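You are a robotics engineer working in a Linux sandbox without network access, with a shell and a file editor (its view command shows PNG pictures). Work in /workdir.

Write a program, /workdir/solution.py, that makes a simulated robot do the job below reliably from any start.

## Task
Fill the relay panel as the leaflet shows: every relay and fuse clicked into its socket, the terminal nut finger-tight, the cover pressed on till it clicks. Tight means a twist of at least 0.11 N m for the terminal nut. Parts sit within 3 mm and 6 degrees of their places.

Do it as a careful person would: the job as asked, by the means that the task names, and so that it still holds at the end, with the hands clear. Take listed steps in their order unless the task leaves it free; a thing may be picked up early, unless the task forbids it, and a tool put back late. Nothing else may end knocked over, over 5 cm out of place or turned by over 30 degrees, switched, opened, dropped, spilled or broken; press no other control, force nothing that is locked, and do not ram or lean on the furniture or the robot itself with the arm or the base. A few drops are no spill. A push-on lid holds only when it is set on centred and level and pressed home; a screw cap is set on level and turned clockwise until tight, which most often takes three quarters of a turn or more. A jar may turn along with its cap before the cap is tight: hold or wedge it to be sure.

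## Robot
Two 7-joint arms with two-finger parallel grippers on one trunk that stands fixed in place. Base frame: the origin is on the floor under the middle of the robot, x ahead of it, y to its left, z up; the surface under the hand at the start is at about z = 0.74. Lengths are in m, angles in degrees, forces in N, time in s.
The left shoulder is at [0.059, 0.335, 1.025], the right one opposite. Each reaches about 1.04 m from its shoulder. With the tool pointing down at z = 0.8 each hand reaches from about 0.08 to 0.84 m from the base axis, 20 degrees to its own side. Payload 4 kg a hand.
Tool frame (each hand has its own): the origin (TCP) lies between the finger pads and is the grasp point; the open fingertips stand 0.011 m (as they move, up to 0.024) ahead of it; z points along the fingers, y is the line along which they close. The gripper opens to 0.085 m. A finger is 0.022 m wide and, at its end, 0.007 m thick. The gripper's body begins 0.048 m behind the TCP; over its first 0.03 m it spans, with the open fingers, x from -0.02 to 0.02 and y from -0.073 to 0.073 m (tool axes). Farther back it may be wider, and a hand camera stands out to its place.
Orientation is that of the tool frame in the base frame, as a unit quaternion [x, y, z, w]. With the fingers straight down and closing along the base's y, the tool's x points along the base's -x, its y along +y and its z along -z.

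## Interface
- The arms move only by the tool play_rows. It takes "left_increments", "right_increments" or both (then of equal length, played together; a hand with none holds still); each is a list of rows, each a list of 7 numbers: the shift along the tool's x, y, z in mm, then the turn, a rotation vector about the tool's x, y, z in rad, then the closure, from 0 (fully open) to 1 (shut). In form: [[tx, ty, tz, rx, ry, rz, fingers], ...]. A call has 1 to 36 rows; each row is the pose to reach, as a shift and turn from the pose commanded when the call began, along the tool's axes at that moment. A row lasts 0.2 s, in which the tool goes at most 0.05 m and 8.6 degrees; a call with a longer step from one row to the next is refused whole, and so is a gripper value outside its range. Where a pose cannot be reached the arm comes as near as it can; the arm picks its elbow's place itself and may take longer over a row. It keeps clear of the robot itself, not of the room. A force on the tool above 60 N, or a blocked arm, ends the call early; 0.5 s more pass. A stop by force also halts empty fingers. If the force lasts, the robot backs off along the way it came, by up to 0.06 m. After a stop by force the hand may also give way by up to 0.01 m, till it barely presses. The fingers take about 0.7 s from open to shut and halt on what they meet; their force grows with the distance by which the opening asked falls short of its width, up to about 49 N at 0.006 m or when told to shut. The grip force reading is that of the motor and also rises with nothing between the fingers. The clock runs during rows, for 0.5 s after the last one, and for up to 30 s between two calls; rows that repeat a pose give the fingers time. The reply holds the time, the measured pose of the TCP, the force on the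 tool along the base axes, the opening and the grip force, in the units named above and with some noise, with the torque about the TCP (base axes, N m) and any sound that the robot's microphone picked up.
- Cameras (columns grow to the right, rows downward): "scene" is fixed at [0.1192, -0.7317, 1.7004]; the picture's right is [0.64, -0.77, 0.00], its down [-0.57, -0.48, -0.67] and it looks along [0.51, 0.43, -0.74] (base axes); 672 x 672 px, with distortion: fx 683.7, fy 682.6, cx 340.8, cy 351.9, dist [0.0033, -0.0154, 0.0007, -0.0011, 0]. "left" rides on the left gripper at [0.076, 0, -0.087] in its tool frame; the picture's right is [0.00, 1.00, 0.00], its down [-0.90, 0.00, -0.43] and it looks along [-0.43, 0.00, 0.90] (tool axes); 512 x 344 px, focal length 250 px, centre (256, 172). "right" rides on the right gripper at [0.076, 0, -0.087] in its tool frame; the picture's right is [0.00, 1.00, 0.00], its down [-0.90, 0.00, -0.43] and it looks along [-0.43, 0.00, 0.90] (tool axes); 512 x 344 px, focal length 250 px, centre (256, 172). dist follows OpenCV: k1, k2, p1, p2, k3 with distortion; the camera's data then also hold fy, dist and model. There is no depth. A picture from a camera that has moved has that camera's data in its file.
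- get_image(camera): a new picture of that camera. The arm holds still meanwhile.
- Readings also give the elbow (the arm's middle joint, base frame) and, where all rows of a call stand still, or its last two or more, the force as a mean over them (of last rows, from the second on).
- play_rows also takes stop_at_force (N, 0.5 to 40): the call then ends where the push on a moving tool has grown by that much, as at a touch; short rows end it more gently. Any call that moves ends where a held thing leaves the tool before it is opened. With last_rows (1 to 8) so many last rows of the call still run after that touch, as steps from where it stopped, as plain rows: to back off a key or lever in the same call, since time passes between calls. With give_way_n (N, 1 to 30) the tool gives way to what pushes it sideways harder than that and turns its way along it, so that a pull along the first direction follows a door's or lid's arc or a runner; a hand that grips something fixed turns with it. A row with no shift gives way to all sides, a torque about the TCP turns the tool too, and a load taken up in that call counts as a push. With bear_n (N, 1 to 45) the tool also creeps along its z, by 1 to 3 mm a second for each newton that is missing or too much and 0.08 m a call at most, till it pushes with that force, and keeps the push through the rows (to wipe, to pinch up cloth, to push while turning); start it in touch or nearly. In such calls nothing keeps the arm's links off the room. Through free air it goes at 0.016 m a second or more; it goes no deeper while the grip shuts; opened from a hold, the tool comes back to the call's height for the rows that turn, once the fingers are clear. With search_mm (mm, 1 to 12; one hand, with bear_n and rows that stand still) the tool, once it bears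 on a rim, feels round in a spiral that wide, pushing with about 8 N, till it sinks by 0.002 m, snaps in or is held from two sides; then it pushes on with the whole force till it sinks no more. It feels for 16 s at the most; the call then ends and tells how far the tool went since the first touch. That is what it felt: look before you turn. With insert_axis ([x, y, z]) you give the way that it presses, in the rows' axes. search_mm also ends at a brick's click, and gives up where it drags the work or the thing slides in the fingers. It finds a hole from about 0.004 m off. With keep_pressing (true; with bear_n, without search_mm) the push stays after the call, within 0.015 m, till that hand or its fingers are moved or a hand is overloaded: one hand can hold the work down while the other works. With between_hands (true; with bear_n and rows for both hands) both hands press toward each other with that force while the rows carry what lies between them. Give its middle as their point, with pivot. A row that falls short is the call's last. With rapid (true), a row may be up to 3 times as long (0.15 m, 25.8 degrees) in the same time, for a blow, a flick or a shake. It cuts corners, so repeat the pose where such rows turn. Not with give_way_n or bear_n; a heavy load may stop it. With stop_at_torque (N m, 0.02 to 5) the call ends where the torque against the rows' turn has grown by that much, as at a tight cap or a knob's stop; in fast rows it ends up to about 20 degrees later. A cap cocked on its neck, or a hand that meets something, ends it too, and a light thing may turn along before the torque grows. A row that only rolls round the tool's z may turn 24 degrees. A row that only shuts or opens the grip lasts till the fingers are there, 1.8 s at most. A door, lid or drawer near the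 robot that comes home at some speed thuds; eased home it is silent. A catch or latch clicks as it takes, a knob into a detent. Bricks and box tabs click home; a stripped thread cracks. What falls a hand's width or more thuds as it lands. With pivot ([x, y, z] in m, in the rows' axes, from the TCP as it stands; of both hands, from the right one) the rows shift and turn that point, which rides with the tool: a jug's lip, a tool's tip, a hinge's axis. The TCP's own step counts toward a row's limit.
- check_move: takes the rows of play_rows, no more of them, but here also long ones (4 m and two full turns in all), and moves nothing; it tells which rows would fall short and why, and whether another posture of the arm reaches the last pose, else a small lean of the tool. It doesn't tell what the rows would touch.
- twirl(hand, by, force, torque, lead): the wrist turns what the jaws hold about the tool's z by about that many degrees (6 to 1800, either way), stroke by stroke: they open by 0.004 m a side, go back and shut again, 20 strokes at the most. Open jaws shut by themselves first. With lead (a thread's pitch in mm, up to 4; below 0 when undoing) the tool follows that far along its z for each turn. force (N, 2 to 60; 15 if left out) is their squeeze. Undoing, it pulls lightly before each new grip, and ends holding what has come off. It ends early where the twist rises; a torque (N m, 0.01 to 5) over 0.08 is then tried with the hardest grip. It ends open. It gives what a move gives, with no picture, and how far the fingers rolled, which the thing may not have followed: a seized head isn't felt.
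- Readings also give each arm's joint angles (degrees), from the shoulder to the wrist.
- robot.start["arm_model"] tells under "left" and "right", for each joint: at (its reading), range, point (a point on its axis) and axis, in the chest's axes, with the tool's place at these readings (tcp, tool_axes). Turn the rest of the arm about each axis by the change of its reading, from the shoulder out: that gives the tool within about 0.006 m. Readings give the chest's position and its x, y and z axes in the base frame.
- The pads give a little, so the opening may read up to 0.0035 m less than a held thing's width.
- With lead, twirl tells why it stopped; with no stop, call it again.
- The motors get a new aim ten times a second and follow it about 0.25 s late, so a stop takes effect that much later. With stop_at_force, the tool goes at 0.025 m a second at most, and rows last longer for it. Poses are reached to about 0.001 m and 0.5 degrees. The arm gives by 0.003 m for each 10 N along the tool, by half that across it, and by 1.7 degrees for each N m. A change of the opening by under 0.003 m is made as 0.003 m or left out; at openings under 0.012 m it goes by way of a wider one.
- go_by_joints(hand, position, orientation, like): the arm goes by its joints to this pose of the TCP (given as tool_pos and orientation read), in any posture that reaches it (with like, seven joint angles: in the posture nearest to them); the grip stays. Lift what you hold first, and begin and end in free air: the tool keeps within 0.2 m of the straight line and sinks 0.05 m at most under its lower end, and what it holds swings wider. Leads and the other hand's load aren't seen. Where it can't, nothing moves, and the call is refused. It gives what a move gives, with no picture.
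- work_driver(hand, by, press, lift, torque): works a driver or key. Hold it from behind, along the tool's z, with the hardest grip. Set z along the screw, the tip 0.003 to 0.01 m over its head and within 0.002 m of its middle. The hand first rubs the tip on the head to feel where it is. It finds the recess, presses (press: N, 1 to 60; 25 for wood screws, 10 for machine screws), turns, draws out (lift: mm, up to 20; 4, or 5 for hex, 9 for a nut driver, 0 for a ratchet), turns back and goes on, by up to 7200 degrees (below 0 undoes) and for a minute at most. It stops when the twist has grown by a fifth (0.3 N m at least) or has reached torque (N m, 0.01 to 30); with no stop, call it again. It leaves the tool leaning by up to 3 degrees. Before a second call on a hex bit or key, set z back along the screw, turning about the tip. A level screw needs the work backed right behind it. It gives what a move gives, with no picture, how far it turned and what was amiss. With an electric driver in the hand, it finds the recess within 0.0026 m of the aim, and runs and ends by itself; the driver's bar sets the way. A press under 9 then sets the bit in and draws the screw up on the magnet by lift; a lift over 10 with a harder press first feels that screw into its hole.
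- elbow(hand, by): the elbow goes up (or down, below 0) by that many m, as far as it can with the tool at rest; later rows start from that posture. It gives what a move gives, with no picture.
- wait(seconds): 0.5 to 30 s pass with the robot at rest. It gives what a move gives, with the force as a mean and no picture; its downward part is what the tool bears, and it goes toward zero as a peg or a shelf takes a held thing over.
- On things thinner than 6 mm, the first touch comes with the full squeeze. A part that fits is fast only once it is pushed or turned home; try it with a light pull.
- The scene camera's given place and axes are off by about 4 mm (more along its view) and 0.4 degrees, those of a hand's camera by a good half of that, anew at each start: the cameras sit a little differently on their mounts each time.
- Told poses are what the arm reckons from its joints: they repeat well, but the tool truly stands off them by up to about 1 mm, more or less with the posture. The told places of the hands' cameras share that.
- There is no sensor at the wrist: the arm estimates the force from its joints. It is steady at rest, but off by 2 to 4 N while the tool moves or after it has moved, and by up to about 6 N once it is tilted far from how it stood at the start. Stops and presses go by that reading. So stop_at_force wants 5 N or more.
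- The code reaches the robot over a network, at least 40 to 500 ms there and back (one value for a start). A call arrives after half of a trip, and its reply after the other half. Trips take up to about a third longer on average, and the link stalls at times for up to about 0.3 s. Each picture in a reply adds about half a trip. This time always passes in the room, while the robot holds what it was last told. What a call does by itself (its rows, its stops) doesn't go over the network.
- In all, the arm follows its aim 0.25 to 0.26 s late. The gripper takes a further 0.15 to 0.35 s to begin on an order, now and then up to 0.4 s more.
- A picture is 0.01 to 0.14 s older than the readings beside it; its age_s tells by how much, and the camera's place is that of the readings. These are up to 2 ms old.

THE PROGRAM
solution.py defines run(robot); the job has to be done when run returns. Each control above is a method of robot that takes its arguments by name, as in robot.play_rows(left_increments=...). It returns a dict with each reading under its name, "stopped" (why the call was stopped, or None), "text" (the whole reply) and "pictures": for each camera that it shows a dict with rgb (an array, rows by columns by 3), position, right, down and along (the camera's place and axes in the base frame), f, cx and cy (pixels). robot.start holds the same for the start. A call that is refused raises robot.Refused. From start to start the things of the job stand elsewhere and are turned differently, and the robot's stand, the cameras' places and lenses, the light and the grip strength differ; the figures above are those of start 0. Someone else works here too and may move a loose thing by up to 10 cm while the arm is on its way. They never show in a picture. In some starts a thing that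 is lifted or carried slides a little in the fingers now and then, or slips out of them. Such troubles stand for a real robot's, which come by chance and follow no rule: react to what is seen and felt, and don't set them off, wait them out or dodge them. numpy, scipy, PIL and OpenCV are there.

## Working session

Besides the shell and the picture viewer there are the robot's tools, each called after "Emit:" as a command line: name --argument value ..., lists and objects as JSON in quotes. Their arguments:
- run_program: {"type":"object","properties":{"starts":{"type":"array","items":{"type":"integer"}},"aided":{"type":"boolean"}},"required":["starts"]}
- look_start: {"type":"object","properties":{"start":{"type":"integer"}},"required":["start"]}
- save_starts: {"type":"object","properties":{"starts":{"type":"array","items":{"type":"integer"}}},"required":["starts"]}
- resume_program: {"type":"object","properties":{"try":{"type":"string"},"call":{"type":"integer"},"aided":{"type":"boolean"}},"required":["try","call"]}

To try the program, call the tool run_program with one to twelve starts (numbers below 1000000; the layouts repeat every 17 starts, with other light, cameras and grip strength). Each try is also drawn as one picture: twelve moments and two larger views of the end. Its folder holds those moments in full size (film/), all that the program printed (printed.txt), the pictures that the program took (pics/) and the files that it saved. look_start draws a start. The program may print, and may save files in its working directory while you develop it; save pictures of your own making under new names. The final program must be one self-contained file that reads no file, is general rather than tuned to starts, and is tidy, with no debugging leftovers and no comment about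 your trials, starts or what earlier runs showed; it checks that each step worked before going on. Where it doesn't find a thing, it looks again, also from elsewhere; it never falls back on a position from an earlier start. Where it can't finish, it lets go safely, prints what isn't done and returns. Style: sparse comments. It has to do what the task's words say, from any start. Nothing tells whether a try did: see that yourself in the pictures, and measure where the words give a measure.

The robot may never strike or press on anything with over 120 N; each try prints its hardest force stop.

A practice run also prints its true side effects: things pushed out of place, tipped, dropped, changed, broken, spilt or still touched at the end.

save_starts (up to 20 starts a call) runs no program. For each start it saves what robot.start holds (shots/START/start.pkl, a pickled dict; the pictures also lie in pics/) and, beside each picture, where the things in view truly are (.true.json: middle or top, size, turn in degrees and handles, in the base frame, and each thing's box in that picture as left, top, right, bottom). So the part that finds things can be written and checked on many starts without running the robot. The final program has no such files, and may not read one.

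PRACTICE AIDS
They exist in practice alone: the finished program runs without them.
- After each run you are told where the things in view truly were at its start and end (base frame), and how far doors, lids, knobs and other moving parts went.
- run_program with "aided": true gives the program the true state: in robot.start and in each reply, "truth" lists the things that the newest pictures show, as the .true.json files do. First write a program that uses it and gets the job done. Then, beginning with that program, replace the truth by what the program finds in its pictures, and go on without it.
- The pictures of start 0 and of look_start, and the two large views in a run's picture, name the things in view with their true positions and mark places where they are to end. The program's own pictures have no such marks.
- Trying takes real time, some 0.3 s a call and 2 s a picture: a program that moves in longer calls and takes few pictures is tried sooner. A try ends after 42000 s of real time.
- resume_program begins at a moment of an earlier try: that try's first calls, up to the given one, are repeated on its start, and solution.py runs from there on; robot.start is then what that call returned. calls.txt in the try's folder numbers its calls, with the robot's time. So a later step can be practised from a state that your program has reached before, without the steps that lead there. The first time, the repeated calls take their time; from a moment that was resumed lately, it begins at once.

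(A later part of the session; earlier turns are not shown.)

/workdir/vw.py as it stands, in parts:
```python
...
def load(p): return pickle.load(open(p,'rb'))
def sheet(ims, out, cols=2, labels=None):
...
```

Emit:
run_program --starts '[0,1,2,3,4,5,6,7,8]' --aided true

```text
start 0: the program ran to its end; ended at 106 s after 47 calls; force stops 0; side effects: none; picture: runs/006_start0/film.png
truly, at the start (base frame, m): grey panel relay middle [0.786, 0.255, 0.754], turned -151.0 degrees; black panel relay middle [0.662, -0.042, 0.757], turned -90.0 degrees; purple panel relay middle [0.441, -0.132, 0.754], turned -14.0 degrees; black panel relay middle [0.735, -0.028, 0.754], turned 83.0 degrees; grey panel relay middle [0.496, -0.269, 0.754], turned 67.0 degrees; green thirty amp fuse middle [0.599, 0.232, 0.75], turned 144.0 degrees; blue sixty amp fuse middle [0.412, 0.003, 0.744], turned -109.0 degrees; yellow twenty amp fuse middle [0.337, 0.069, 0.744], turned 70.0 degrees; red fifty amp fuse middle [0.744, 0.116, 0.744], turned -66.0 degrees; orange forty amp fuse middle [0.6, 0.291, 0.744], turned -126.0 degrees; red fifty amp fuse middle [0.511, 0.034, 0.748], turned 38.0 degrees; yellow twenty amp fuse middle [0.742, 0.043, 0.744], turned -41.0 degrees; orange forty amp fuse middle [0.507, 0.256, 0.744], turned -105.0 degrees; green thirty amp fuse middle [0.46, -0.04, 0.744], turned -160.0 degrees; blue sixty amp fuse middle [0.442, 0.134, 0.744], turned 96.0 degrees; terminal nut middle [0.439, -0.379, 0.749], turned 174.0 degrees
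truly, at the end (base frame, m): grey panel relay middle [0.786, 0.255, 0.754], turned -151.0 degrees; black panel relay middle [0.662, -0.042, 0.757], turned -90.0 degrees; purple panel relay middle [0.441, -0.132, 0.754], turned -14.0 degrees; black panel relay middle [0.735, -0.028, 0.754], turned 83.0 degrees; grey panel relay middle [0.496, -0.269, 0.754], turned 67.0 degrees; green thirty amp fuse middle [0.599, 0.232, 0.75], turned 144.0 degrees; blue sixty amp fuse middle [0.412, 0.003, 0.744], turned -109.0 degrees; yellow twenty amp fuse middle [0.337, 0.069, 0.744], turned 70.0 degrees; red fifty amp fuse middle [0.744, 0.116, 0.744], turned -66.0 degrees; orange forty amp fuse middle [0.6, 0.291, 0.744], turned -126.0 degrees; red fifty amp fuse middle [0.511, 0.034, 0.748], turned 38.0 degrees; yellow twenty amp fuse middle [0.742, 0.043, 0.744], turned -41.0 degrees; orange forty amp fuse middle [0.507, 0.256, 0.744], turned -105.0 degrees; green thirty amp fuse middle [0.46, -0.04, 0.744], turned -160.0 degrees; blue sixty amp fuse middle [0.442, 0.134, 0.744], turned 96.0 degrees; relay panel cover middle [0.629, -0.576, 0.778], turned -104.0 degrees
52.442559003829956

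start 1: the program ran to its end; ended at 128 s after 47 calls; force stops 0; side effects: none; picture: runs/006_start1/film.png
truly, at the start (base frame, m): grey panel relay middle [0.759, 0.406, 0.754], turned -154.0 degrees; black panel relay middle [0.676, 0.57, 0.754], turned -76.0 degrees; purple panel relay middle [0.747, 0.531, 0.754], turned 173.0 degrees; black panel relay middle [0.431, 0.477, 0.754], turned 156.0 degrees; grey panel relay middle [0.721, 0.063, 0.756], turned -97.0 degrees; green thirty amp fuse middle [0.423, 0.066, 0.744], turned 111.0 degrees; blue sixty amp fuse middle [0.578, 0.216, 0.749], turned -48.0 degrees; yellow twenty amp fuse middle [0.503, 0.301, 0.744], turned -66.0 degrees; red fifty amp fuse middle [0.415, 0.197, 0.744], turned -134.0 degrees; orange forty amp fuse middle [0.662, 0.504, 0.744], turned 116.0 degrees; red fifty amp fuse middle [0.383, 0.379, 0.744], turned 72.0 degrees; yellow twenty amp fuse middle [0.73, 0.204, 0.744], turned 104.0 degrees; orange forty amp fuse middle [0.397, 0.137, 0.744], turned 131.0 degrees; green thirty amp fuse middle [0.573, 0.268, 0.765], turned -31.0 degrees; blue sixty amp fuse middle [0.729, 0.15, 0.744], turned 39.0 degrees; terminal nut middle [0.462, -0.128, 0.749], turned -159.0 degrees
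truly, at the end (base frame, m): grey panel relay middle [0.759, 0.406, 0.754], turned -154.0 degrees; black panel relay middle [0.676, 0.57, 0.754], turned -76.0 degrees; purple panel relay middle [0.747, 0.531, 0.754], turned 173.0 degrees; black panel relay middle [0.431, 0.477, 0.754], turned 156.0 degrees; grey panel relay middle [0.721, 0.063, 0.756], turned -97.0 degrees; green thirty amp fuse middle [0.423, 0.066, 0.744], turned 111.0 degrees; blue sixty amp fuse middle [0.578, 0.216, 0.749], turned -48.0 degrees; yellow twenty amp fuse middle [0.503, 0.301, 0.744], turned -66.0 degrees; red fifty amp fuse middle [0.415, 0.197, 0.744], turned -134.0 degrees; orange forty amp fuse middle [0.662, 0.504, 0.744], turned 116.0 degrees; red fifty amp fuse middle [0.383, 0.379, 0.744], turned 72.0 degrees; yellow twenty amp fuse middle [0.73, 0.204, 0.744], turned 104.0 degrees; orange forty amp fuse middle [0.397, 0.137, 0.744], turned 131.0 degrees; green thirty amp fuse middle [0.573, 0.268, 0.765], turned -31.0 degrees; blue sixty amp fuse middle [0.729, 0.15, 0.744], turned 39.0 degrees; terminal nut middle [0.462, -0.128, 0.749], turned -159.0 degrees
64.78075003623962

start 2: the program ran to its end; ended at 113 s after 47 calls; force stops 0; side effects: none; picture: runs/006_start2/film.png
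truly, at the start (base frame, m): grey panel relay middle [0.375, 0.297, 0.754], turned -74.0 degrees; black panel relay middle [0.507, 0.121, 0.757], turned 178.0 degrees; purple panel relay middle [0.807, 0.237, 0.754], turned -14.0 degrees; black panel relay middle [0.389, 0.037, 0.754], turned 143.0 degrees; grey panel relay middle [0.476, 0.027, 0.754], turned -117.0 degrees; green thirty amp fuse middle [0.705, 0.242, 0.751], turned 38.0 degrees; blue sixty amp fuse middle [0.766, 0.175, 0.744], turned 119.0 degrees; yellow twenty amp fuse middle [0.438, 0.279, 0.744], turned -41.0 degrees; red fifty amp fuse middle [0.403, -0.123, 0.744], turned 36.0 degrees; orange forty amp fuse middle [0.472, -0.11, 0.744], turned 53.0 degrees; red fifty amp fuse middle [0.421, 0.373, 0.744], turned 97.0 degrees; yellow twenty amp fuse middle [0.605, 0.354, 0.744], turned 4.0 degrees; orange forty amp fuse middle [0.759, 0.084, 0.744], turned -120.0 degrees; green thirty amp fuse middle [0.37, 0.142, 0.744], turned 56.0 degrees; blue sixty amp fuse middle [0.763, -0.06, 0.744], turned 53.0 degrees; terminal nut middle [0.451, -0.423, 0.749], turned 17.0 degrees
truly, at the end (base frame, m): grey panel relay middle [0.375, 0.297, 0.754], turned -74.0 degrees; black panel relay middle [0.507, 0.121, 0.757], turned 178.0 degrees; purple panel relay middle [0.807, 0.237, 0.754], turned -14.0 degrees; black panel relay middle [0.389, 0.037, 0.754], turned 143.0 degrees; grey panel relay middle [0.476, 0.027, 0.754], turned -117.0 degrees; green thirty amp fuse middle [0.705, 0.242, 0.751], turned 38.0 degrees; blue sixty amp fuse middle [0.766, 0.175, 0.744], turned 119.0 degrees; yellow twenty amp fuse middle [0.438, 0.279, 0.744], turned -41.0 degrees; red fifty amp fuse middle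 [0.403, -0.123, 0.744], turned 36.0 degrees; orange forty amp fuse middle [0.472, -0.11, 0.744], turned 53.0 degrees; red fifty amp fuse middle [0.421, 0.373, 0.744], turned 97.0 degrees; yellow twenty amp fuse middle [0.605, 0.354, 0.744], turned 4.0 degrees; orange forty amp fuse middle [0.759, 0.084, 0.744], turned -120.0 degrees; green thirty amp fuse middle [0.37, 0.142, 0.744], turned 56.0 degrees; blue sixty amp fuse middle [0.763, -0.06, 0.744], turned 53.0 degrees; terminal nut middle [0.451, -0.423, 0.749], turned 17.0 degrees
59.348002910614014

start 3: the program ran to its end; ended at 117 s after 47 calls; force stops 0; side effects: none; picture: runs/006_start3/film.png
truly, at the start (base frame, m): grey panel relay middle [0.623, 0.182, 0.762], turned 178.0 degrees; black panel relay middle [0.623, 0.008, 0.758], turned -102.0 degrees; purple panel relay middle [0.747, -0.127, 0.754], turned -79.0 degrees; black panel relay middle [0.571, 0.006, 0.758], turned 84.0 degrees; grey panel relay middle [0.442, -0.05, 0.754], turned -119.0 degrees; green thirty amp fuse middle [0.513, 0.038, 0.749], turned -136.0 degrees; blue sixty amp fuse middle [0.772, 0.34, 0.744], turned -44.0 degrees; yellow twenty amp fuse middle [0.7, 0.055, 0.749], turned -113.0 degrees; red fifty amp fuse middle [0.55, 0.217, 0.763], turned 1.0 degrees; orange forty amp fuse middle [0.511, -0.091, 0.744], turned -79.0 degrees; red fifty amp fuse middle [0.38, 0.025, 0.744], turned 127.0 degrees; yellow twenty amp fuse middle [0.6, 0.382, 0.744], turned 87.0 degrees; orange forty amp fuse middle [0.414, 0.184, 0.744], turned -178.0 degrees; green thirty amp fuse middle [0.46, 0.089, 0.744], turned 71.0 degrees; blue sixty amp fuse middle [0.494, 0.188, 0.744], turned -132.0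 degrees; terminal nut middle [0.468, -0.243, 0.749], turned 80.0 degrees
truly, at the end (base frame, m): grey panel relay middle [0.623, 0.182, 0.762], turned 178.0 degrees; black panel relay middle [0.623, 0.008, 0.758], turned -102.0 degrees; purple panel relay middle [0.747, -0.127, 0.754], turned -79.0 degrees; black panel relay middle [0.571, 0.006, 0.758], turned 84.0 degrees; grey panel relay middle [0.442, -0.05, 0.754], turned -119.0 degrees; green thirty amp fuse middle [0.513, 0.038, 0.749], turned -136.0 degrees; yellow twenty amp fuse middle [0.7, 0.055, 0.749], turned -113.0 degrees; orange forty amp fuse middle [0.511, -0.091, 0.744], turned -79.0 degrees; red fifty amp fuse middle [0.38, 0.025, 0.744], turned 127.0 degrees; orange forty amp fuse middle [0.414, 0.184, 0.744], turned -178.0 degrees; green thirty amp fuse middle [0.46, 0.089, 0.744], turned 71.0 degrees; blue sixty amp fuse middle [0.494, 0.188, 0.744], turned -132.0 degrees; terminal nut middle [0.468, -0.243, 0.749], turned 80.0 degrees; relay panel cover middle [0.657, -0.567, 0.778], turned 165.0 degrees
58.528515577316284

start 4: the program ran to its end; ended at 121 s after 47 calls; force stops 0; side effects: none; picture: runs/006_start4/film.png
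truly, at the start (base frame, m): grey panel relay middle [0.737, -0.126, 0.754], turned -22.0 degrees; black panel relay middle [0.661, 0.242, 0.754], turned -162.0 degrees; purple panel relay middle [0.722, 0.152, 0.759], turned -26.0 degrees; black panel relay middle [0.678, 0.298, 0.754], turned -169.0 degrees; grey panel relay middle [0.444, 0.098, 0.754], turned 136.0 degrees; green thirty amp fuse middle [0.839, 0.119, 0.744], turned -74.0 degrees; blue sixty amp fuse middle [0.732, 0.009, 0.744], turned 117.0 degrees; yellow twenty amp fuse middle [0.731, -0.065, 0.744], turned 119.0 degrees; red fifty amp fuse middle [0.506, -0.152, 0.744], turned 99.0 degrees; orange forty amp fuse middle [0.343, -0.08, 0.744], turned -98.0 degrees; red fifty amp fuse middle [0.727, -0.218, 0.744], turned 177.0 degrees; yellow twenty amp fuse middle [0.397, 0.262, 0.744], turned 46.0 degrees; orange forty amp fuse middle [0.499, -0.058, 0.744], turned 41.0 degrees; green thirty amp fuse middle [0.473, 0.018, 0.744], turned 134.0 degrees; blue sixty amp fuse middle [0.875, 0.057, 0.744], turned -40.0 degrees; terminal nut middle [0.462, -0.164, 0.749], turned 46.0 degrees
truly, at the end (base frame, m): grey panel relay middle [0.737, -0.126, 0.754], turned -22.0 degrees; black panel relay middle [0.661, 0.242, 0.754], turned -162.0 degrees; purple panel relay middle [0.722, 0.152, 0.759], turned -26.0 degrees; black panel relay middle [0.678, 0.298, 0.754], turned -169.0 degrees; grey panel relay middle [0.444, 0.098, 0.754], turned 136.0 degrees; green thirty amp fuse middle [0.839, 0.119, 0.744], turned -74.0 degrees; blue sixty amp fuse middle [0.732, 0.009, 0.744], turned 117.0 degrees; yellow twenty amp fuse middle [0.731, -0.065, 0.744], turned 119.0 degrees; red fifty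 amp fuse middle [0.506, -0.152, 0.744], turned 99.0 degrees; orange forty amp fuse middle [0.343, -0.08, 0.744], turned -98.0 degrees; red fifty amp fuse middle [0.727, -0.218, 0.744], turned 177.0 degrees; yellow twenty amp fuse middle [0.397, 0.262, 0.744], turned 46.0 degrees; orange forty amp fuse middle [0.499, -0.058, 0.744], turned 41.0 degrees; green thirty amp fuse middle [0.473, 0.018, 0.744], turned 134.0 degrees; blue sixty amp fuse middle [0.875, 0.057, 0.744], turned -40.0 degrees; terminal nut middle [0.462, -0.164, 0.749], turned 46.0 degrees
57.968095779418945

start 5: the program ran to its end; ended at 120 s after 47 calls; force stops 0; side effects: none; picture: runs/006_start5/film.png
truly, at the start (base frame, m): grey panel relay middle [0.501, 0.177, 0.754], turned -164.0 degrees; black panel relay middle [0.506, 0.304, 0.754], turned 77.0 degrees; purple panel relay middle [0.371, 0.042, 0.754], turned 77.0 degrees; black panel relay middle [0.745, 0.132, 0.754], turned -88.0 degrees; grey panel relay middle [0.388, 0.327, 0.754], turned 145.0 degrees; green thirty amp fuse middle [0.451, 0.393, 0.744], turned 126.0 degrees; blue sixty amp fuse middle [0.417, 0.158, 0.744], turned 5.0 degrees; yellow twenty amp fuse middle [0.765, 0.19, 0.744], turned -84.0 degrees; red fifty amp fuse middle [0.35, 0.179, 0.744], turned -178.0 degrees; orange forty amp fuse middle [0.469, 0.069, 0.744], turned -173.0 degrees; red fifty amp fuse middle [0.588, 0.459, 0.744], turned 111.0 degrees; yellow twenty amp fuse middle [0.485, 0.469, 0.744], turned 69.0 degrees; orange forty amp fuse middle [0.752, 0.375, 0.744], turned 98.0 degrees; green thirty amp fuse middle [0.47, 0.13, 0.744], turned 91.0 degrees; blue sixty amp fuse middle [0.598, 0.17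, 0.747], turned -5.0 degrees; terminal nut middle [0.456, -0.092, 0.749], turned -131.0 degrees
truly, at the end (base frame, m): grey panel relay middle [0.501, 0.177, 0.754], turned -164.0 degrees; black panel relay middle [0.506, 0.304, 0.754], turned 77.0 degrees; purple panel relay middle [0.371, 0.042, 0.754], turned 77.0 degrees; black panel relay middle [0.745, 0.132, 0.754], turned -88.0 degrees; grey panel relay middle [0.388, 0.327, 0.754], turned 145.0 degrees; green thirty amp fuse middle [0.451, 0.393, 0.744], turned 126.0 degrees; blue sixty amp fuse middle [0.417, 0.158, 0.744], turned 5.0 degrees; yellow twenty amp fuse middle [0.765, 0.19, 0.744], turned -84.0 degrees; red fifty amp fuse middle [0.35, 0.179, 0.744], turned -178.0 degrees; orange forty amp fuse middle [0.469, 0.069, 0.744], turned -173.0 degrees; red fifty amp fuse middle [0.588, 0.459, 0.744], turned 111.0 degrees; yellow twenty amp fuse middle [0.485, 0.469, 0.744], turned 69.0 degrees; orange forty amp fuse middle [0.752, 0.375, 0.744], turned 98.0 degrees; green thirty amp fuse middle [0.47, 0.13, 0.744], turned 91.0 degrees; blue sixty amp fuse middle [0.598, 0.17, 0.747], turned -5.0 degrees; terminal nut middle [0.456, -0.092, 0.749], turned -131.0 degrees
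59.985005378723145

start 6: the program ran to its end; ended at 130 s after 47 calls; force stops 0; side effects: none; picture: runs/006_start6/film.png
truly, at the start (base frame, m): grey panel relay middle [0.678, 0.334, 0.758], turned 89.0 degrees; black panel relay middle [0.627, 0.342, 0.754], turned -160.0 degrees; purple panel relay middle [0.473, 0.013, 0.754], turned 78.0 degrees; black panel relay middle [0.396, 0.167, 0.754], turned 122.0 degrees; grey panel relay middle [0.574, 0.061, 0.754], turned 85.0 degrees; green thirty amp fuse middle [0.826, 0.275, 0.744], turned -96.0 degrees; blue sixty amp fuse middle [0.705, 0.2, 0.749], turned -146.0 degrees; yellow twenty amp fuse middle [0.472, 0.185, 0.744], turned 49.0 degrees; red fifty amp fuse middle [0.761, 0.018, 0.744], turned -117.0 degrees; orange forty amp fuse middle [0.59, 0.356, 0.744], turned -113.0 degrees; red fifty amp fuse middle [0.753, -0.136, 0.744], turned 16.0 degrees; yellow twenty amp fuse middle [0.661, 0.409, 0.744], turned -28.0 degrees; orange forty amp fuse middle [0.645, 0.057, 0.744], turned -110.0 degrees; green thirty amp fuse middle [0.448, 0.238, 0.744], turned -87.0 degrees; blue sixty amp fuse middle [0.371, 0.026, 0.744], turned 67.0 degrees; terminal nut middle [0.512, -0.214, 0.749], turned 33.0 degrees
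truly, at the end (base frame, m): grey panel relay middle [0.678, 0.334, 0.758], turned 89.0 degrees; black panel relay middle [0.627, 0.342, 0.754], turned -160.0 degrees; purple panel relay middle [0.473, 0.013, 0.754], turned 78.0 degrees; black panel relay middle [0.396, 0.167, 0.754], turned 122.0 degrees; grey panel relay middle [0.574, 0.061, 0.754], turned 85.0 degrees; green thirty amp fuse middle [0.826, 0.275, 0.744], turned -96.0 degrees; blue sixty amp fuse middle [0.705, 0.2, 0.749], turned -146.0 degrees; yellow twenty amp fuse middle [0.472, 0.185, 0.744], turned 49.0 degrees; red fifty amp fuse middle [0.761, 0.018, 0.744], turned -117.0 degrees; orange forty amp fuse middle [0.59, 0.356, 0.744], turned -113.0 degrees; red fifty amp fuse middle [0.753, -0.136, 0.744], turned 16.0 degrees; yellow twenty amp fuse middle [0.661, 0.409, 0.744], turned -28.0 degrees; orange forty amp fuse middle [0.645, 0.057, 0.744], turned -110.0 degrees; green thirty amp fuse middle [0.448, 0.238, 0.744], turned -87.0 degrees; blue sixty amp fuse middle [0.371, 0.026, 0.744], turned 67.0 degrees; terminal nut middle [0.512, -0.214, 0.749], turned 33.0 degrees
61.93920946121216

start 7: the program ran to its end; ended at 105 s after 47 calls; force stops 0; side effects: none; picture: runs/006_start7/film.png
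truly, at the start (base frame, m): grey panel relay middle [0.671, 0.371, 0.754], turned 59.0 degrees; black panel relay middle [0.524, 0.376, 0.754], turned -28.0 degrees; purple panel relay middle [0.732, 0.098, 0.754], turned 111.0 degrees; black panel relay middle [0.508, 0.152, 0.758], turned 164.0 degrees; grey panel relay middle [0.764, 0.313, 0.754], turned -74.0 degrees; green thirty amp fuse middle [0.866, 0.173, 0.744], turned 48.0 degrees; blue sixty amp fuse middle [0.361, 0.112, 0.744], turned -122.0 degrees; yellow twenty amp fuse middle [0.701, 0.174, 0.75], turned 104.0 degrees; red fifty amp fuse middle [0.505, -0.089, 0.744], turned -71.0 degrees; orange forty amp fuse middle [0.696, 0.232, 0.751], turned -94.0 degrees; red fifty amp fuse middle [0.76, -0.043, 0.744], turned -115.0 degrees; yellow twenty amp fuse middle [0.466, 0.291, 0.744], turned -154.0 degrees; orange forty amp fuse middle [0.428, -0.015, 0.744], turned -86.0 degrees; green thirty amp fuse middle [0.759, 0.201, 0.744], turned 66.0 degrees; blue sixty amp fuse middle [0.476, -0.008, 0.744], turned 132.0 degrees; terminal nut middle [0.744, -0.26, 0.749], turned 151.0 degrees
truly, at the end (base frame, m): grey panel relay middle [0.671, 0.371, 0.754], turned 59.0 degrees; black panel relay middle [0.524, 0.376, 0.754], turned -28.0 degrees; purple panel relay middle [0.732, 0.098, 0.754], turned 111.0 degrees; black panel relay middle [0.508, 0.152, 0.758], turned 164.0 degrees; grey panel relay middle [0.764, 0.313, 0.754], turned -74.0 degrees; green thirty amp fuse middle [0.866, 0.173, 0.744], turned 48.0 degrees; blue sixty amp fuse middle [0.361, 0.112, 0.744], turned -122.0 degrees; yellow twenty amp fuse middle [0.701, 0.174, 0.75], turned 104.0 degrees; red fifty amp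 fuse middle [0.505, -0.089, 0.744], turned -71.0 degrees; orange forty amp fuse middle [0.696, 0.232, 0.751], turned -94.0 degrees; red fifty amp fuse middle [0.76, -0.043, 0.744], turned -115.0 degrees; yellow twenty amp fuse middle [0.466, 0.291, 0.744], turned -154.0 degrees; orange forty amp fuse middle [0.428, -0.015, 0.744], turned -86.0 degrees; green thirty amp fuse middle [0.759, 0.201, 0.744], turned 66.0 degrees; blue sixty amp fuse middle [0.476, -0.008, 0.744], turned 132.0 degrees; terminal nut middle [0.744, -0.26, 0.749], turned 151.0 degrees
53.70909833908081

start 8: the program ran to its end; ended at 120 s after 47 calls; force stops 0; side effects: none; picture: runs/006_start8/film.png
truly, at the start (base frame, m): grey panel relay middle [0.57, 0.153, 0.757], turned 98.0 degrees; black panel relay middle [0.782, 0.465, 0.754], turned 162.0 degrees; purple panel relay middle [0.725, 0.032, 0.758], turned -6.0 degrees; black panel relay middle [0.751, 0.133, 0.754], turned -50.0 degrees; grey panel relay middle [0.622, 0.283, 0.762], turned -80.0 degrees; green thirty amp fuse middle [0.486, 0.324, 0.744], turned 125.0 degrees; blue sixty amp fuse middle [0.775, 0.269, 0.744], turned -70.0 degrees; yellow twenty amp fuse middle [0.57, 0.33, 0.757], turned 78.0 degrees; red fifty amp fuse middle [0.48, 0.021, 0.744], turned 152.0 degrees; orange forty amp fuse middle [0.487, 0.096, 0.744], turned -60.0 degrees; red fifty amp fuse middle [0.398, 0.367, 0.744], turned -165.0 degrees; yellow twenty amp fuse middle [0.478, 0.424, 0.744], turned -110.0 degrees; orange forty amp fuse middle [0.409, 0.121, 0.744], turned 164.0 degrees; green thirty amp fuse middle [0.353, 0.2, 0.744], turned 141.0 degrees; blue sixty amp fuse middle [0.618, 0.18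, 0.752], turned -136.0 degrees; terminal nut middle [0.48, -0.035, 0.749], turned 95.0 degrees
truly, at the end (base frame, m): grey panel relay middle [0.57, 0.153, 0.757], turned 98.0 degrees; black panel relay middle [0.782, 0.465, 0.754], turned 162.0 degrees; purple panel relay middle [0.725, 0.032, 0.758], turned -6.0 degrees; black panel relay middle [0.751, 0.133, 0.754], turned -50.0 degrees; grey panel relay middle [0.622, 0.283, 0.762], turned -80.0 degrees; green thirty amp fuse middle [0.486, 0.324, 0.744], turned 125.0 degrees; blue sixty amp fuse middle [0.775, 0.269, 0.744], turned -70.0 degrees; yellow twenty amp fuse middle [0.57, 0.33, 0.757], turned 78.0 degrees; red fifty amp fuse middle [0.48, 0.021, 0.744], turned 152.0 degrees; orange forty amp fuse middle [0.487, 0.096, 0.744], turned -60.0 degrees; red fifty amp fuse middle [0.398, 0.367, 0.744], turned -165.0 degrees; yellow twenty amp fuse middle [0.478, 0.424, 0.744], turned -110.0 degrees; orange forty amp fuse middle [0.409, 0.121, 0.744], turned 164.0 degrees; green thirty amp fuse middle [0.353, 0.2, 0.744], turned 141.0 degrees; blue sixty amp fuse middle [0.618, 0.18, 0.752], turned -136.0 degrees; terminal nut middle [0.48, -0.035, 0.749], turned 95.0 degrees
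58.532942056655884
```

```bash
ls /workdir/runs
```

```text
002_start0
003_start0
004_start0
005_start0
006_start0
006_start1
006_start2
006_start3
006_start4
006_start5
006_start6
006_start7
006_start8
```

Emit:
run_program --starts '[9,10,11,12,13,14,15,16]' --aided true

```text
start 9: the program ran to its end; ended at 115 s after 47 calls; force stops 0; side effects: none; picture: runs/007_start9/film.png
truly, at the start (base frame, m): grey panel relay middle [0.403, 0.063, 0.754], turned 164.0 degrees; black panel relay middle [0.417, 0.248, 0.754], turned -170.0 degrees; purple panel relay middle [0.489, -0.106, 0.754], turned 172.0 degrees; black panel relay middle [0.44, 0.12, 0.754], turned 25.0 degrees; grey panel relay middle [0.514, 0.36, 0.754], turned 147.0 degrees; green thirty amp fuse middle [0.487, 0.162, 0.744], turned 83.0 degrees; blue sixty amp fuse middle [0.522, 0.009, 0.748], turned -97.0 degrees; yellow twenty amp fuse middle [0.404, 0.369, 0.744], turned 87.0 degrees; red fifty amp fuse middle [0.406, -0.132, 0.744], turned 136.0 degrees; orange forty amp fuse middle [0.455, 0.043, 0.744], turned 115.0 degrees; red fifty amp fuse middle [0.684, 0.232, 0.752], turned -166.0 degrees; yellow twenty amp fuse middle [0.623, 0.293, 0.757], turned -81.0 degrees; orange forty amp fuse middle [0.697, 0.141, 0.744], turned 36.0 degrees; green thirty amp fuse middle [0.743, 0.409, 0.748], turned -129.0 degrees; blue sixty amp fuse middle [0.579, 0.194, 0.749], turned 165.0 degrees; terminal nut middle [0.735, -0.214, 0.749], turned 137.0 degrees
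truly, at the end (base frame, m): grey panel relay middle [0.403, 0.063, 0.754], turned 164.0 degrees; black panel relay middle [0.417, 0.248, 0.754], turned -170.0 degrees; purple panel relay middle [0.489, -0.106, 0.754], turned 172.0 degrees; black panel relay middle [0.44, 0.12, 0.754], turned 25.0 degrees; grey panel relay middle [0.514, 0.36, 0.754], turned 147.0 degrees; green thirty amp fuse middle [0.487, 0.162, 0.744], turned 83.0 degrees; blue sixty amp fuse middle [0.522, 0.009, 0.748], turned -97.0 degrees; yellow twenty amp fuse middle [0.404, 0.369, 0.744], turned 87.0 degrees; red fifty amp fuse middle [0.406, -0.132, 0.744], turned 136.0 degrees; orange forty amp fuse middle [0.455, 0.043, 0.744], turned 115.0 degrees; red fifty amp fuse middle [0.684, 0.232, 0.752], turned -166.0 degrees; yellow twenty amp fuse middle [0.623, 0.293, 0.757], turned -81.0 degrees; orange forty amp fuse middle [0.697, 0.141, 0.744], turned 36.0 degrees; green thirty amp fuse middle [0.743, 0.409, 0.748], turned -129.0 degrees; blue sixty amp fuse middle [0.579, 0.194, 0.749], turned 165.0 degrees; terminal nut middle [0.735, -0.214, 0.749], turned 137.0 degrees
56.25095558166504

start 10: the program ran to its end; ended at 119 s after 47 calls; force stops 0; side effects: none; picture: runs/007_start10/film.png
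truly, at the start (base frame, m): grey panel relay middle [0.553, 0.063, 0.754], turned -174.0 degrees; black panel relay middle [0.343, 0.043, 0.754], turned 10.0 degrees; purple panel relay middle [0.423, -0.039, 0.754], turned -148.0 degrees; black panel relay middle [0.765, -0.021, 0.754], turned 146.0 degrees; grey panel relay middle [0.443, 0.141, 0.754], turned -97.0 degrees; green thirty amp fuse middle [0.707, 0.247, 0.747], turned -90.0 degrees; blue sixty amp fuse middle [0.405, -0.166, 0.744], turned -47.0 degrees; yellow twenty amp fuse middle [0.783, 0.263, 0.744], turned 61.0 degrees; red fifty amp fuse middle [0.665, 0.054, 0.748], turned -38.0 degrees; orange forty amp fuse middle [0.519, -0.134, 0.748], turned -79.0 degrees; red fifty amp fuse middle [0.774, 0.166, 0.744], turned -78.0 degrees; yellow twenty amp fuse middle [0.598, 0.368, 0.744], turned 104.0 degrees; orange forty amp fuse middle [0.512, 0.162, 0.749], turned -142.0 degrees; green thirty amp fuse middle [0.483, -0.046, 0.744], turned 101.0 degrees; blue sixty amp fuse middle [0.387, 0.241, 0.744], turned 25.0 degrees; terminal nut middle [0.498, -0.307, 0.749], turned -52.0 degrees
truly, at the end (base frame, m): grey panel relay middle [0.553, 0.063, 0.754], turned -174.0 degrees; black panel relay middle [0.343, 0.043, 0.754], turned 10.0 degrees; purple panel relay middle [0.423, -0.039, 0.754], turned -148.0 degrees; black panel relay middle [0.765, -0.021, 0.754], turned 146.0 degrees; grey panel relay middle [0.443, 0.141, 0.754], turned -97.0 degrees; green thirty amp fuse middle [0.707, 0.247, 0.747], turned -90.0 degrees; blue sixty amp fuse middle [0.405, -0.166, 0.744], turned -47.0 degrees; yellow twenty amp fuse middle [0.783, 0.263, 0.744], turned 61.0 degrees; red fifty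 amp fuse middle [0.665, 0.054, 0.748], turned -38.0 degrees; orange forty amp fuse middle [0.519, -0.134, 0.748], turned -79.0 degrees; red fifty amp fuse middle [0.774, 0.166, 0.744], turned -78.0 degrees; yellow twenty amp fuse middle [0.598, 0.368, 0.744], turned 104.0 degrees; orange forty amp fuse middle [0.512, 0.162, 0.749], turned -142.0 degrees; green thirty amp fuse middle [0.483, -0.046, 0.744], turned 101.0 degrees; terminal nut middle [0.498, -0.307, 0.749], turned -52.0 degrees; relay panel cover middle [0.693, -0.547, 0.778], turned 0.0 degrees
58.12284183502197

start 11: the program ran to its end; ended at 110 s after 47 calls; force stops 0; side effects: none; picture: runs/007_start11/film.png
truly, at the start (base frame, m): grey panel relay middle [0.724, 0.06, 0.757], turned -23.0 degrees; black panel relay middle [0.678, 0.44, 0.754], turned 108.0 degrees; purple panel relay middle [0.856, 0.181, 0.754], turned 90.0 degrees; black panel relay middle [0.549, 0.162, 0.757], turned 111.0 degrees; grey panel relay middle [0.367, 0.169, 0.754], turned 88.0 degrees; green thirty amp fuse middle [0.537, 0.532, 0.744], turned -49.0 degrees; blue sixty amp fuse middle [0.449, -0.024, 0.744], turned 71.0 degrees; yellow twenty amp fuse middle [0.468, 0.235, 0.744], turned -94.0 degrees; red fifty amp fuse middle [0.488, -0.088, 0.744], turned 117.0 degrees; orange forty amp fuse middle [0.446, 0.444, 0.744], turned 144.0 degrees; red fifty amp fuse middle [0.711, 0.463, 0.744], turned -120.0 degrees; yellow twenty amp fuse middle [0.771, 0.36, 0.744], turned -143.0 degrees; orange forty amp fuse middle [0.426, 0.127, 0.744], turned 114.0 degrees; green thirty amp fuse middle [0.547, 0.474, 0.744], turned 85.0 degrees; blue sixty amp fuse middle [0.472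, 0.048, 0.744], turned 1.0 degrees; terminal nut middle [0.484, 0.108, 0.749], turned -52.0 degrees
truly, at the end (base frame, m): grey panel relay middle [0.724, 0.06, 0.757], turned -23.0 degrees; black panel relay middle [0.678, 0.44, 0.754], turned 108.0 degrees; purple panel relay middle [0.856, 0.181, 0.754], turned 90.0 degrees; black panel relay middle [0.549, 0.162, 0.757], turned 111.0 degrees; grey panel relay middle [0.367, 0.169, 0.754], turned 88.0 degrees; green thirty amp fuse middle [0.537, 0.532, 0.744], turned -49.0 degrees; blue sixty amp fuse middle [0.449, -0.024, 0.744], turned 71.0 degrees; red fifty amp fuse middle [0.488, -0.088, 0.744], turned 117.0 degrees; orange forty amp fuse middle [0.446, 0.444, 0.744], turned 144.0 degrees; red fifty amp fuse middle [0.711, 0.463, 0.744], turned -120.0 degrees; yellow twenty amp fuse middle [0.771, 0.36, 0.744], turned -143.0 degrees; orange forty amp fuse middle [0.426, 0.127, 0.744], turned 114.0 degrees; green thirty amp fuse middle [0.547, 0.474, 0.744], turned 85.0 degrees; blue sixty amp fuse middle [0.472, 0.048, 0.744], turned 1.0 degrees; terminal nut middle [0.484, 0.108, 0.749], turned -52.0 degrees; relay panel cover middle [0.56, -0.316, 0.778], turned -75.0 degrees
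55.47675919532776

start 12: the program ran to its end; ended at 124 s after 47 calls; force stops 0; side effects: none; picture: runs/007_start12/film.png
truly, at the start (base frame, m): grey panel relay middle [0.599, 0.298, 0.754], turned -2.0 degrees; black panel relay middle [0.616, 0.176, 0.762], turned 163.0 degrees; purple panel relay middle [0.734, 0.015, 0.754], turned -145.0 degrees; black panel relay middle [0.321, 0.053, 0.754], turned -141.0 degrees; grey panel relay middle [0.425, -0.12, 0.754], turned -115.0 degrees; green thirty amp fuse middle [0.448, -0.207, 0.744], turned 36.0 degrees; blue sixty amp fuse middle [0.352, -0.057, 0.744], turned 53.0 degrees; yellow twenty amp fuse middle [0.453, 0.015, 0.744], turned 129.0 degrees; red fifty amp fuse middle [0.418, -0.032, 0.744], turned -5.0 degrees; orange forty amp fuse middle [0.454, 0.102, 0.744], turned 23.0 degrees; red fifty amp fuse middle [0.497, -0.155, 0.744], turned -102.0 degrees; yellow twenty amp fuse middle [0.624, 0.021, 0.76], turned 4.0 degrees; orange forty amp fuse middle [0.755, -0.164, 0.744], turned -97.0 degrees; green thirty amp fuse middle [0.795, 0.146, 0.744], turned 169.0 degrees; blue sixty amp fuse middle [0.813, 0.231, 0.744], turned -26.0 degrees; terminal nut middle [0.493, -0.326, 0.749], turned -20.0 degrees
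truly, at the end (base frame, m): grey panel relay middle [0.599, 0.298, 0.754], turned -2.0 degrees; black panel relay middle [0.616, 0.176, 0.762], turned 163.0 degrees; purple panel relay middle [0.734, 0.015, 0.754], turned -145.0 degrees; black panel relay middle [0.321, 0.053, 0.754], turned -141.0 degrees; grey panel relay middle [0.425, -0.12, 0.754], turned -115.0 degrees; green thirty amp fuse middle [0.448, -0.207, 0.744], turned 36.0 degrees; blue sixty amp fuse middle [0.352, -0.057, 0.744], turned 53.0 degrees; yellow twenty amp fuse middle [0.453, 0.015, 0.744], turned 129.0 degrees; red fifty amp fuse middle [0.418, -0.032, 0.744], turned -5.0 degrees; orange forty amp fuse middle [0.454, 0.102, 0.744], turned 23.0 degrees; red fifty amp fuse middle [0.497, -0.155, 0.744], turned -102.0 degrees; yellow twenty amp fuse middle [0.624, 0.021, 0.76], turned 4.0 degrees; orange forty amp fuse middle [0.755, -0.164, 0.744], turned -97.0 degrees; green thirty amp fuse middle [0.795, 0.146, 0.744], turned 169.0 degrees; blue sixty amp fuse middle [0.813, 0.231, 0.744], turned -26.0 degrees; terminal nut middle [0.493, -0.326, 0.749], turned -20.0 degrees
59.4637656211853

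start 13: the program ran to its end; ended at 123 s after 47 calls; force stops 0; side effects: none; picture: runs/007_start13/film.png
truly, at the start (base frame, m): grey panel relay middle [0.667, 0.274, 0.762], turned -127.0 degrees; black panel relay middle [0.499, -0.016, 0.754], turned 6.0 degrees; purple panel relay middle [0.67, 0.388, 0.754], turned -180.0 degrees; black panel relay middle [0.558, 0.109, 0.758], turned -173.0 degrees; grey panel relay middle [0.462, 0.037, 0.754], turned -101.0 degrees; green thirty amp fuse middle [0.521, -0.19, 0.744], turned -89.0 degrees; blue sixty amp fuse middle [0.538, 0.372, 0.744], turned 164.0 degrees; yellow twenty amp fuse middle [0.384, 0.117, 0.744], turned 84.0 degrees; red fifty amp fuse middle [0.87, 0.227, 0.744], turned 57.0 degrees; orange forty amp fuse middle [0.482, 0.134, 0.744], turned 127.0 degrees; red fifty amp fuse middle [0.763, 0.164, 0.744], turned 90.0 degrees; yellow twenty amp fuse middle [0.553, 0.05, 0.744], turned -129.0 degrees; orange forty amp fuse middle [0.774, 0.087, 0.744], turned -107.0 degrees; green thirty amp fuse middle [0.55, 0.254, 0.744], turned -42.0 degrees; blue sixty amp fuse middle [0.699, 0.22, 0.761], turned 0.0 degrees; terminal nut middle [0.44, -0.159, 0.749], turned 135.0 degrees
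truly, at the end (base frame, m): grey panel relay middle [0.667, 0.274, 0.762], turned -127.0 degrees; black panel relay middle [0.499, -0.016, 0.754], turned 6.0 degrees; purple panel relay middle [0.67, 0.388, 0.754], turned -180.0 degrees; black panel relay middle [0.558, 0.109, 0.758], turned -173.0 degrees; grey panel relay middle [0.462, 0.037, 0.754], turned -101.0 degrees; green thirty amp fuse middle [0.521, -0.19, 0.744], turned -89.0 degrees; blue sixty amp fuse middle [0.538, 0.372, 0.744], turned 164.0 degrees; yellow twenty amp fuse middle [0.384, 0.117, 0.744], turned 84.0 degrees; red fifty amp fuse middle [0.87, 0.227, 0.744], turned 57.0 degrees; orange forty amp fuse middle [0.482, 0.134, 0.744], turned 127.0 degrees; red fifty amp fuse middle [0.763, 0.164, 0.744], turned 90.0 degrees; yellow twenty amp fuse middle [0.553, 0.05, 0.744], turned -129.0 degrees; orange forty amp fuse middle [0.774, 0.087, 0.744], turned -107.0 degrees; green thirty amp fuse middle [0.55, 0.254, 0.744], turned -42.0 degrees; blue sixty amp fuse middle [0.699, 0.22, 0.761], turned 0.0 degrees; terminal nut middle [0.44, -0.159, 0.749], turned 135.0 degrees
59.568917989730835

start 14: the program ran to its end; ended at 106 s after 47 calls; force stops 0; side effects: none; picture: runs/007_start14/film.png
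truly, at the start (base frame, m): grey panel relay middle [0.768, 0.142, 0.754], turned 92.0 degrees; black panel relay middle [0.465, 0.295, 0.754], turned 100.0 degrees; purple panel relay middle [0.802, 0.206, 0.754], turned 109.0 degrees; black panel relay middle [0.688, 0.351, 0.754], turned -94.0 degrees; grey panel relay middle [0.738, -0.045, 0.754], turned -59.0 degrees; green thirty amp fuse middle [0.477, -0.105, 0.744], turned 90.0 degrees; blue sixty amp fuse middle [0.433, -0.178, 0.744], turned 105.0 degrees; yellow twenty amp fuse middle [0.33, 0.124, 0.744], turned 141.0 degrees; red fifty amp fuse middle [0.596, -0.006, 0.751], turned -172.0 degrees; orange forty amp fuse middle [0.482, -0.004, 0.744], turned -173.0 degrees; red fifty amp fuse middle [0.383, 0.013, 0.744], turned 62.0 degrees; yellow twenty amp fuse middle [0.443, 0.221, 0.744], turned 150.0 degrees; orange forty amp fuse middle [0.619, 0.175, 0.752], turned -74.0 degrees; green thirty amp fuse middle [0.448, 0.106, 0.744], turned -172.0 degrees; blue sixty amp fuse middle [0.605, 0.283, 0.749], turned -115.0 degrees; terminal nut middle [0.386, -0.13, 0.749], turned 159.0 degrees
truly, at the end (base frame, m): grey panel relay middle [0.768, 0.142, 0.754], turned 92.0 degrees; black panel relay middle [0.465, 0.295, 0.754], turned 100.0 degrees; purple panel relay middle [0.802, 0.206, 0.754], turned 109.0 degrees; black panel relay middle [0.688, 0.351, 0.754], turned -94.0 degrees; grey panel relay middle [0.738, -0.045, 0.754], turned -59.0 degrees; green thirty amp fuse middle [0.477, -0.105, 0.744], turned 90.0 degrees; blue sixty amp fuse middle [0.433, -0.178, 0.744], turned 105.0 degrees; yellow twenty amp fuse middle [0.33, 0.124, 0.744], turned 141.0 degrees; red fifty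 amp fuse middle [0.596, -0.006, 0.751], turned -172.0 degrees; orange forty amp fuse middle [0.482, -0.004, 0.744], turned -173.0 degrees; red fifty amp fuse middle [0.383, 0.013, 0.744], turned 62.0 degrees; yellow twenty amp fuse middle [0.443, 0.221, 0.744], turned 150.0 degrees; orange forty amp fuse middle [0.619, 0.175, 0.752], turned -74.0 degrees; green thirty amp fuse middle [0.448, 0.106, 0.744], turned -172.0 degrees; blue sixty amp fuse middle [0.605, 0.283, 0.749], turned -115.0 degrees; relay panel cover middle [0.61, -0.459, 0.778], turned -38.0 degrees
53.66951298713684

start 15: the program ran to its end; ended at 111 s after 47 calls; force stops 0; side effects: none; picture: runs/007_start15/film.png
truly, at the start (base frame, m): grey panel relay middle [0.477, 0.394, 0.754], turned -23.0 degrees; black panel relay middle [0.695, 0.481, 0.754], turned -161.0 degrees; purple panel relay middle [0.498, 0.048, 0.754], turned 32.0 degrees; black panel relay middle [0.761, 0.248, 0.758], turned -18.0 degrees; grey panel relay middle [0.493, 0.3, 0.754], turned 174.0 degrees; green thirty amp fuse middle [0.556, 0.267, 0.747], turned 39.0 degrees; blue sixty amp fuse middle [0.437, 0.155, 0.744], turned 111.0 degrees; yellow twenty amp fuse middle [0.818, 0.413, 0.744], turned 57.0 degrees; red fifty amp fuse middle [0.672, 0.359, 0.752], turned -8.0 degrees; orange forty amp fuse middle [0.586, 0.36, 0.765], turned -112.0 degrees; red fifty amp fuse middle [0.562, -0.109, 0.744], turned -102.0 degrees; yellow twenty amp fuse middle [0.697, 0.156, 0.748], turned -67.0 degrees; orange forty amp fuse middle [0.748, 0.147, 0.752], turned 7.0 degrees; green thirty amp fuse middle [0.761, 0.171, 0.744], turned -21.0 degrees; blue sixty amp fuse middle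 [0.571, 0.176, 0.75], turned -43.0 degrees; terminal nut middle [0.718, -0.286, 0.749], turned -158.0 degrees
truly, at the end (base frame, m): grey panel relay middle [0.477, 0.394, 0.754], turned -23.0 degrees; black panel relay middle [0.695, 0.481, 0.754], turned -161.0 degrees; purple panel relay middle [0.498, 0.048, 0.754], turned 32.0 degrees; black panel relay middle [0.761, 0.248, 0.758], turned -18.0 degrees; grey panel relay middle [0.493, 0.3, 0.754], turned 174.0 degrees; green thirty amp fuse middle [0.556, 0.267, 0.747], turned 39.0 degrees; blue sixty amp fuse middle [0.437, 0.155, 0.744], turned 111.0 degrees; yellow twenty amp fuse middle [0.818, 0.413, 0.744], turned 57.0 degrees; red fifty amp fuse middle [0.672, 0.359, 0.752], turned -8.0 degrees; orange forty amp fuse middle [0.586, 0.36, 0.765], turned -112.0 degrees; red fifty amp fuse middle [0.562, -0.109, 0.744], turned -102.0 degrees; yellow twenty amp fuse middle [0.697, 0.156, 0.748], turned -67.0 degrees; orange forty amp fuse middle [0.748, 0.147, 0.752], turned 7.0 degrees; green thirty amp fuse middle [0.761, 0.171, 0.744], turned -21.0 degrees; blue sixty amp fuse middle [0.571, 0.176, 0.75], turned -43.0 degrees; terminal nut middle [0.718, -0.286, 0.749], turned -158.0 degrees
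56.09706354141235

start 16: the program ran to its end; ended at 107 s after 47 calls; force stops 0; side effects: none; picture: runs/007_start16/film.png
truly, at the start (base frame, m): grey panel relay middle [0.531, 0.098, 0.754], turned -173.0 degrees; black panel relay middle [0.618, 0.185, 0.767], turned 14.0 degrees; purple panel relay middle [0.404, 0.076, 0.754], turned 104.0 degrees; black panel relay middle [0.442, -0.067, 0.754], turned 179.0 degrees; grey panel relay middle [0.452, -0.011, 0.754], turned -75.0 degrees; green thirty amp fuse middle [0.563, -0.017, 0.747], turned -30.0 degrees; blue sixty amp fuse middle [0.485, -0.119, 0.744], turned -43.0 degrees; yellow twenty amp fuse middle [0.773, 0.179, 0.744], turned 96.0 degrees; red fifty amp fuse middle [0.744, 0.261, 0.752], turned -88.0 degrees; orange forty amp fuse middle [0.484, 0.154, 0.744], turned -81.0 degrees; red fifty amp fuse middle [0.376, 0.152, 0.744], turned 134.0 degrees; yellow twenty amp fuse middle [0.658, 0.071, 0.748], turned 158.0 degrees; orange forty amp fuse middle [0.805, 0.091, 0.744], turned -123.0 degrees; green thirty amp fuse middle [0.657, 0.043, 0.751], turned -95.0 degrees; blue sixty amp fuse middle [0.401, 0.274, 0.744], turned 150.0 degrees; terminal nut middle [0.595, -0.29, 0.749], turned -49.0 degrees
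truly, at the end (base frame, m): grey panel relay middle [0.531, 0.098, 0.754], turned -173.0 degrees; black panel relay middle [0.618, 0.185, 0.767], turned 14.0 degrees; purple panel relay middle [0.404, 0.076, 0.754], turned 104.0 degrees; black panel relay middle [0.442, -0.067, 0.754], turned 179.0 degrees; grey panel relay middle [0.452, -0.011, 0.754], turned -75.0 degrees; green thirty amp fuse middle [0.563, -0.017, 0.747], turned -30.0 degrees; blue sixty amp fuse middle [0.485, -0.119, 0.744], turned -43.0 degrees; yellow twenty amp fuse middle [0.773, 0.179, 0.744], turned 96.0 degrees; red fifty amp fuse middle [0.744, 0.261, 0.752], turned -88.0 degrees; orange forty amp fuse middle [0.484, 0.154, 0.744], turned -81.0 degrees; red fifty amp fuse middle [0.376, 0.152, 0.744], turned 134.0 degrees; yellow twenty amp fuse middle [0.658, 0.071, 0.748], turned 158.0 degrees; orange forty amp fuse middle [0.805, 0.091, 0.744], turned -123.0 degrees; green thirty amp fuse middle [0.657, 0.043, 0.751], turned -95.0 degrees; blue sixty amp fuse middle [0.401, 0.274, 0.744], turned 150.0 degrees; terminal nut middle [0.595, -0.29, 0.749], turned -49.0 degrees
52.543720960617065
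```

```bash
cd /workdir
mkdir -p data; for s in $(seq 0 16); do cp runs/00[67]_start$s/shots.pkl data/survey$s.pkl; done; python3 -c "
from vw import *
S=load('data/survey3.pkl')
ix=[0,1,2,3,4,6,7,9,10,13,14,15]
sheet([S[i]['rgb'] for i in ix],'v/a.png',3,ix)
for s in range(17):
    S=load(f'data/survey{s}.pkl'); T={t['name']:t for p in S for t in p['truth'] if 'cover' in t['name'] or 'leaf' in t['name'] or ('fuse' not in t['name'] and 'relay' not in t['name'] and 'nut' not in t['name'])}
    print(s,[(k[12:],t['centre'],t['yaw']) for k,t in T.items()])
print(T)
"
```

```text
0 []
1 []
2 []
3 []
4 []
5 [('cover', [0.714, -0.407, 0.778], -43.0), ('leaflet', [0.896, -0.012, 0.873], -93.0)]
6 []
7 [('cover', [0.517, -0.445, 0.778], 30.0)]
8 []
9 [('cover', [0.58, -0.487, 0.778], -158.0)]
10 []
11 []
12 [('cover', [0.567, -0.545, 0.778], 137.0)]
13 []
14 [('cover', [0.61, -0.459, 0.778], -38.0)]
15 []
16 []
{}
```

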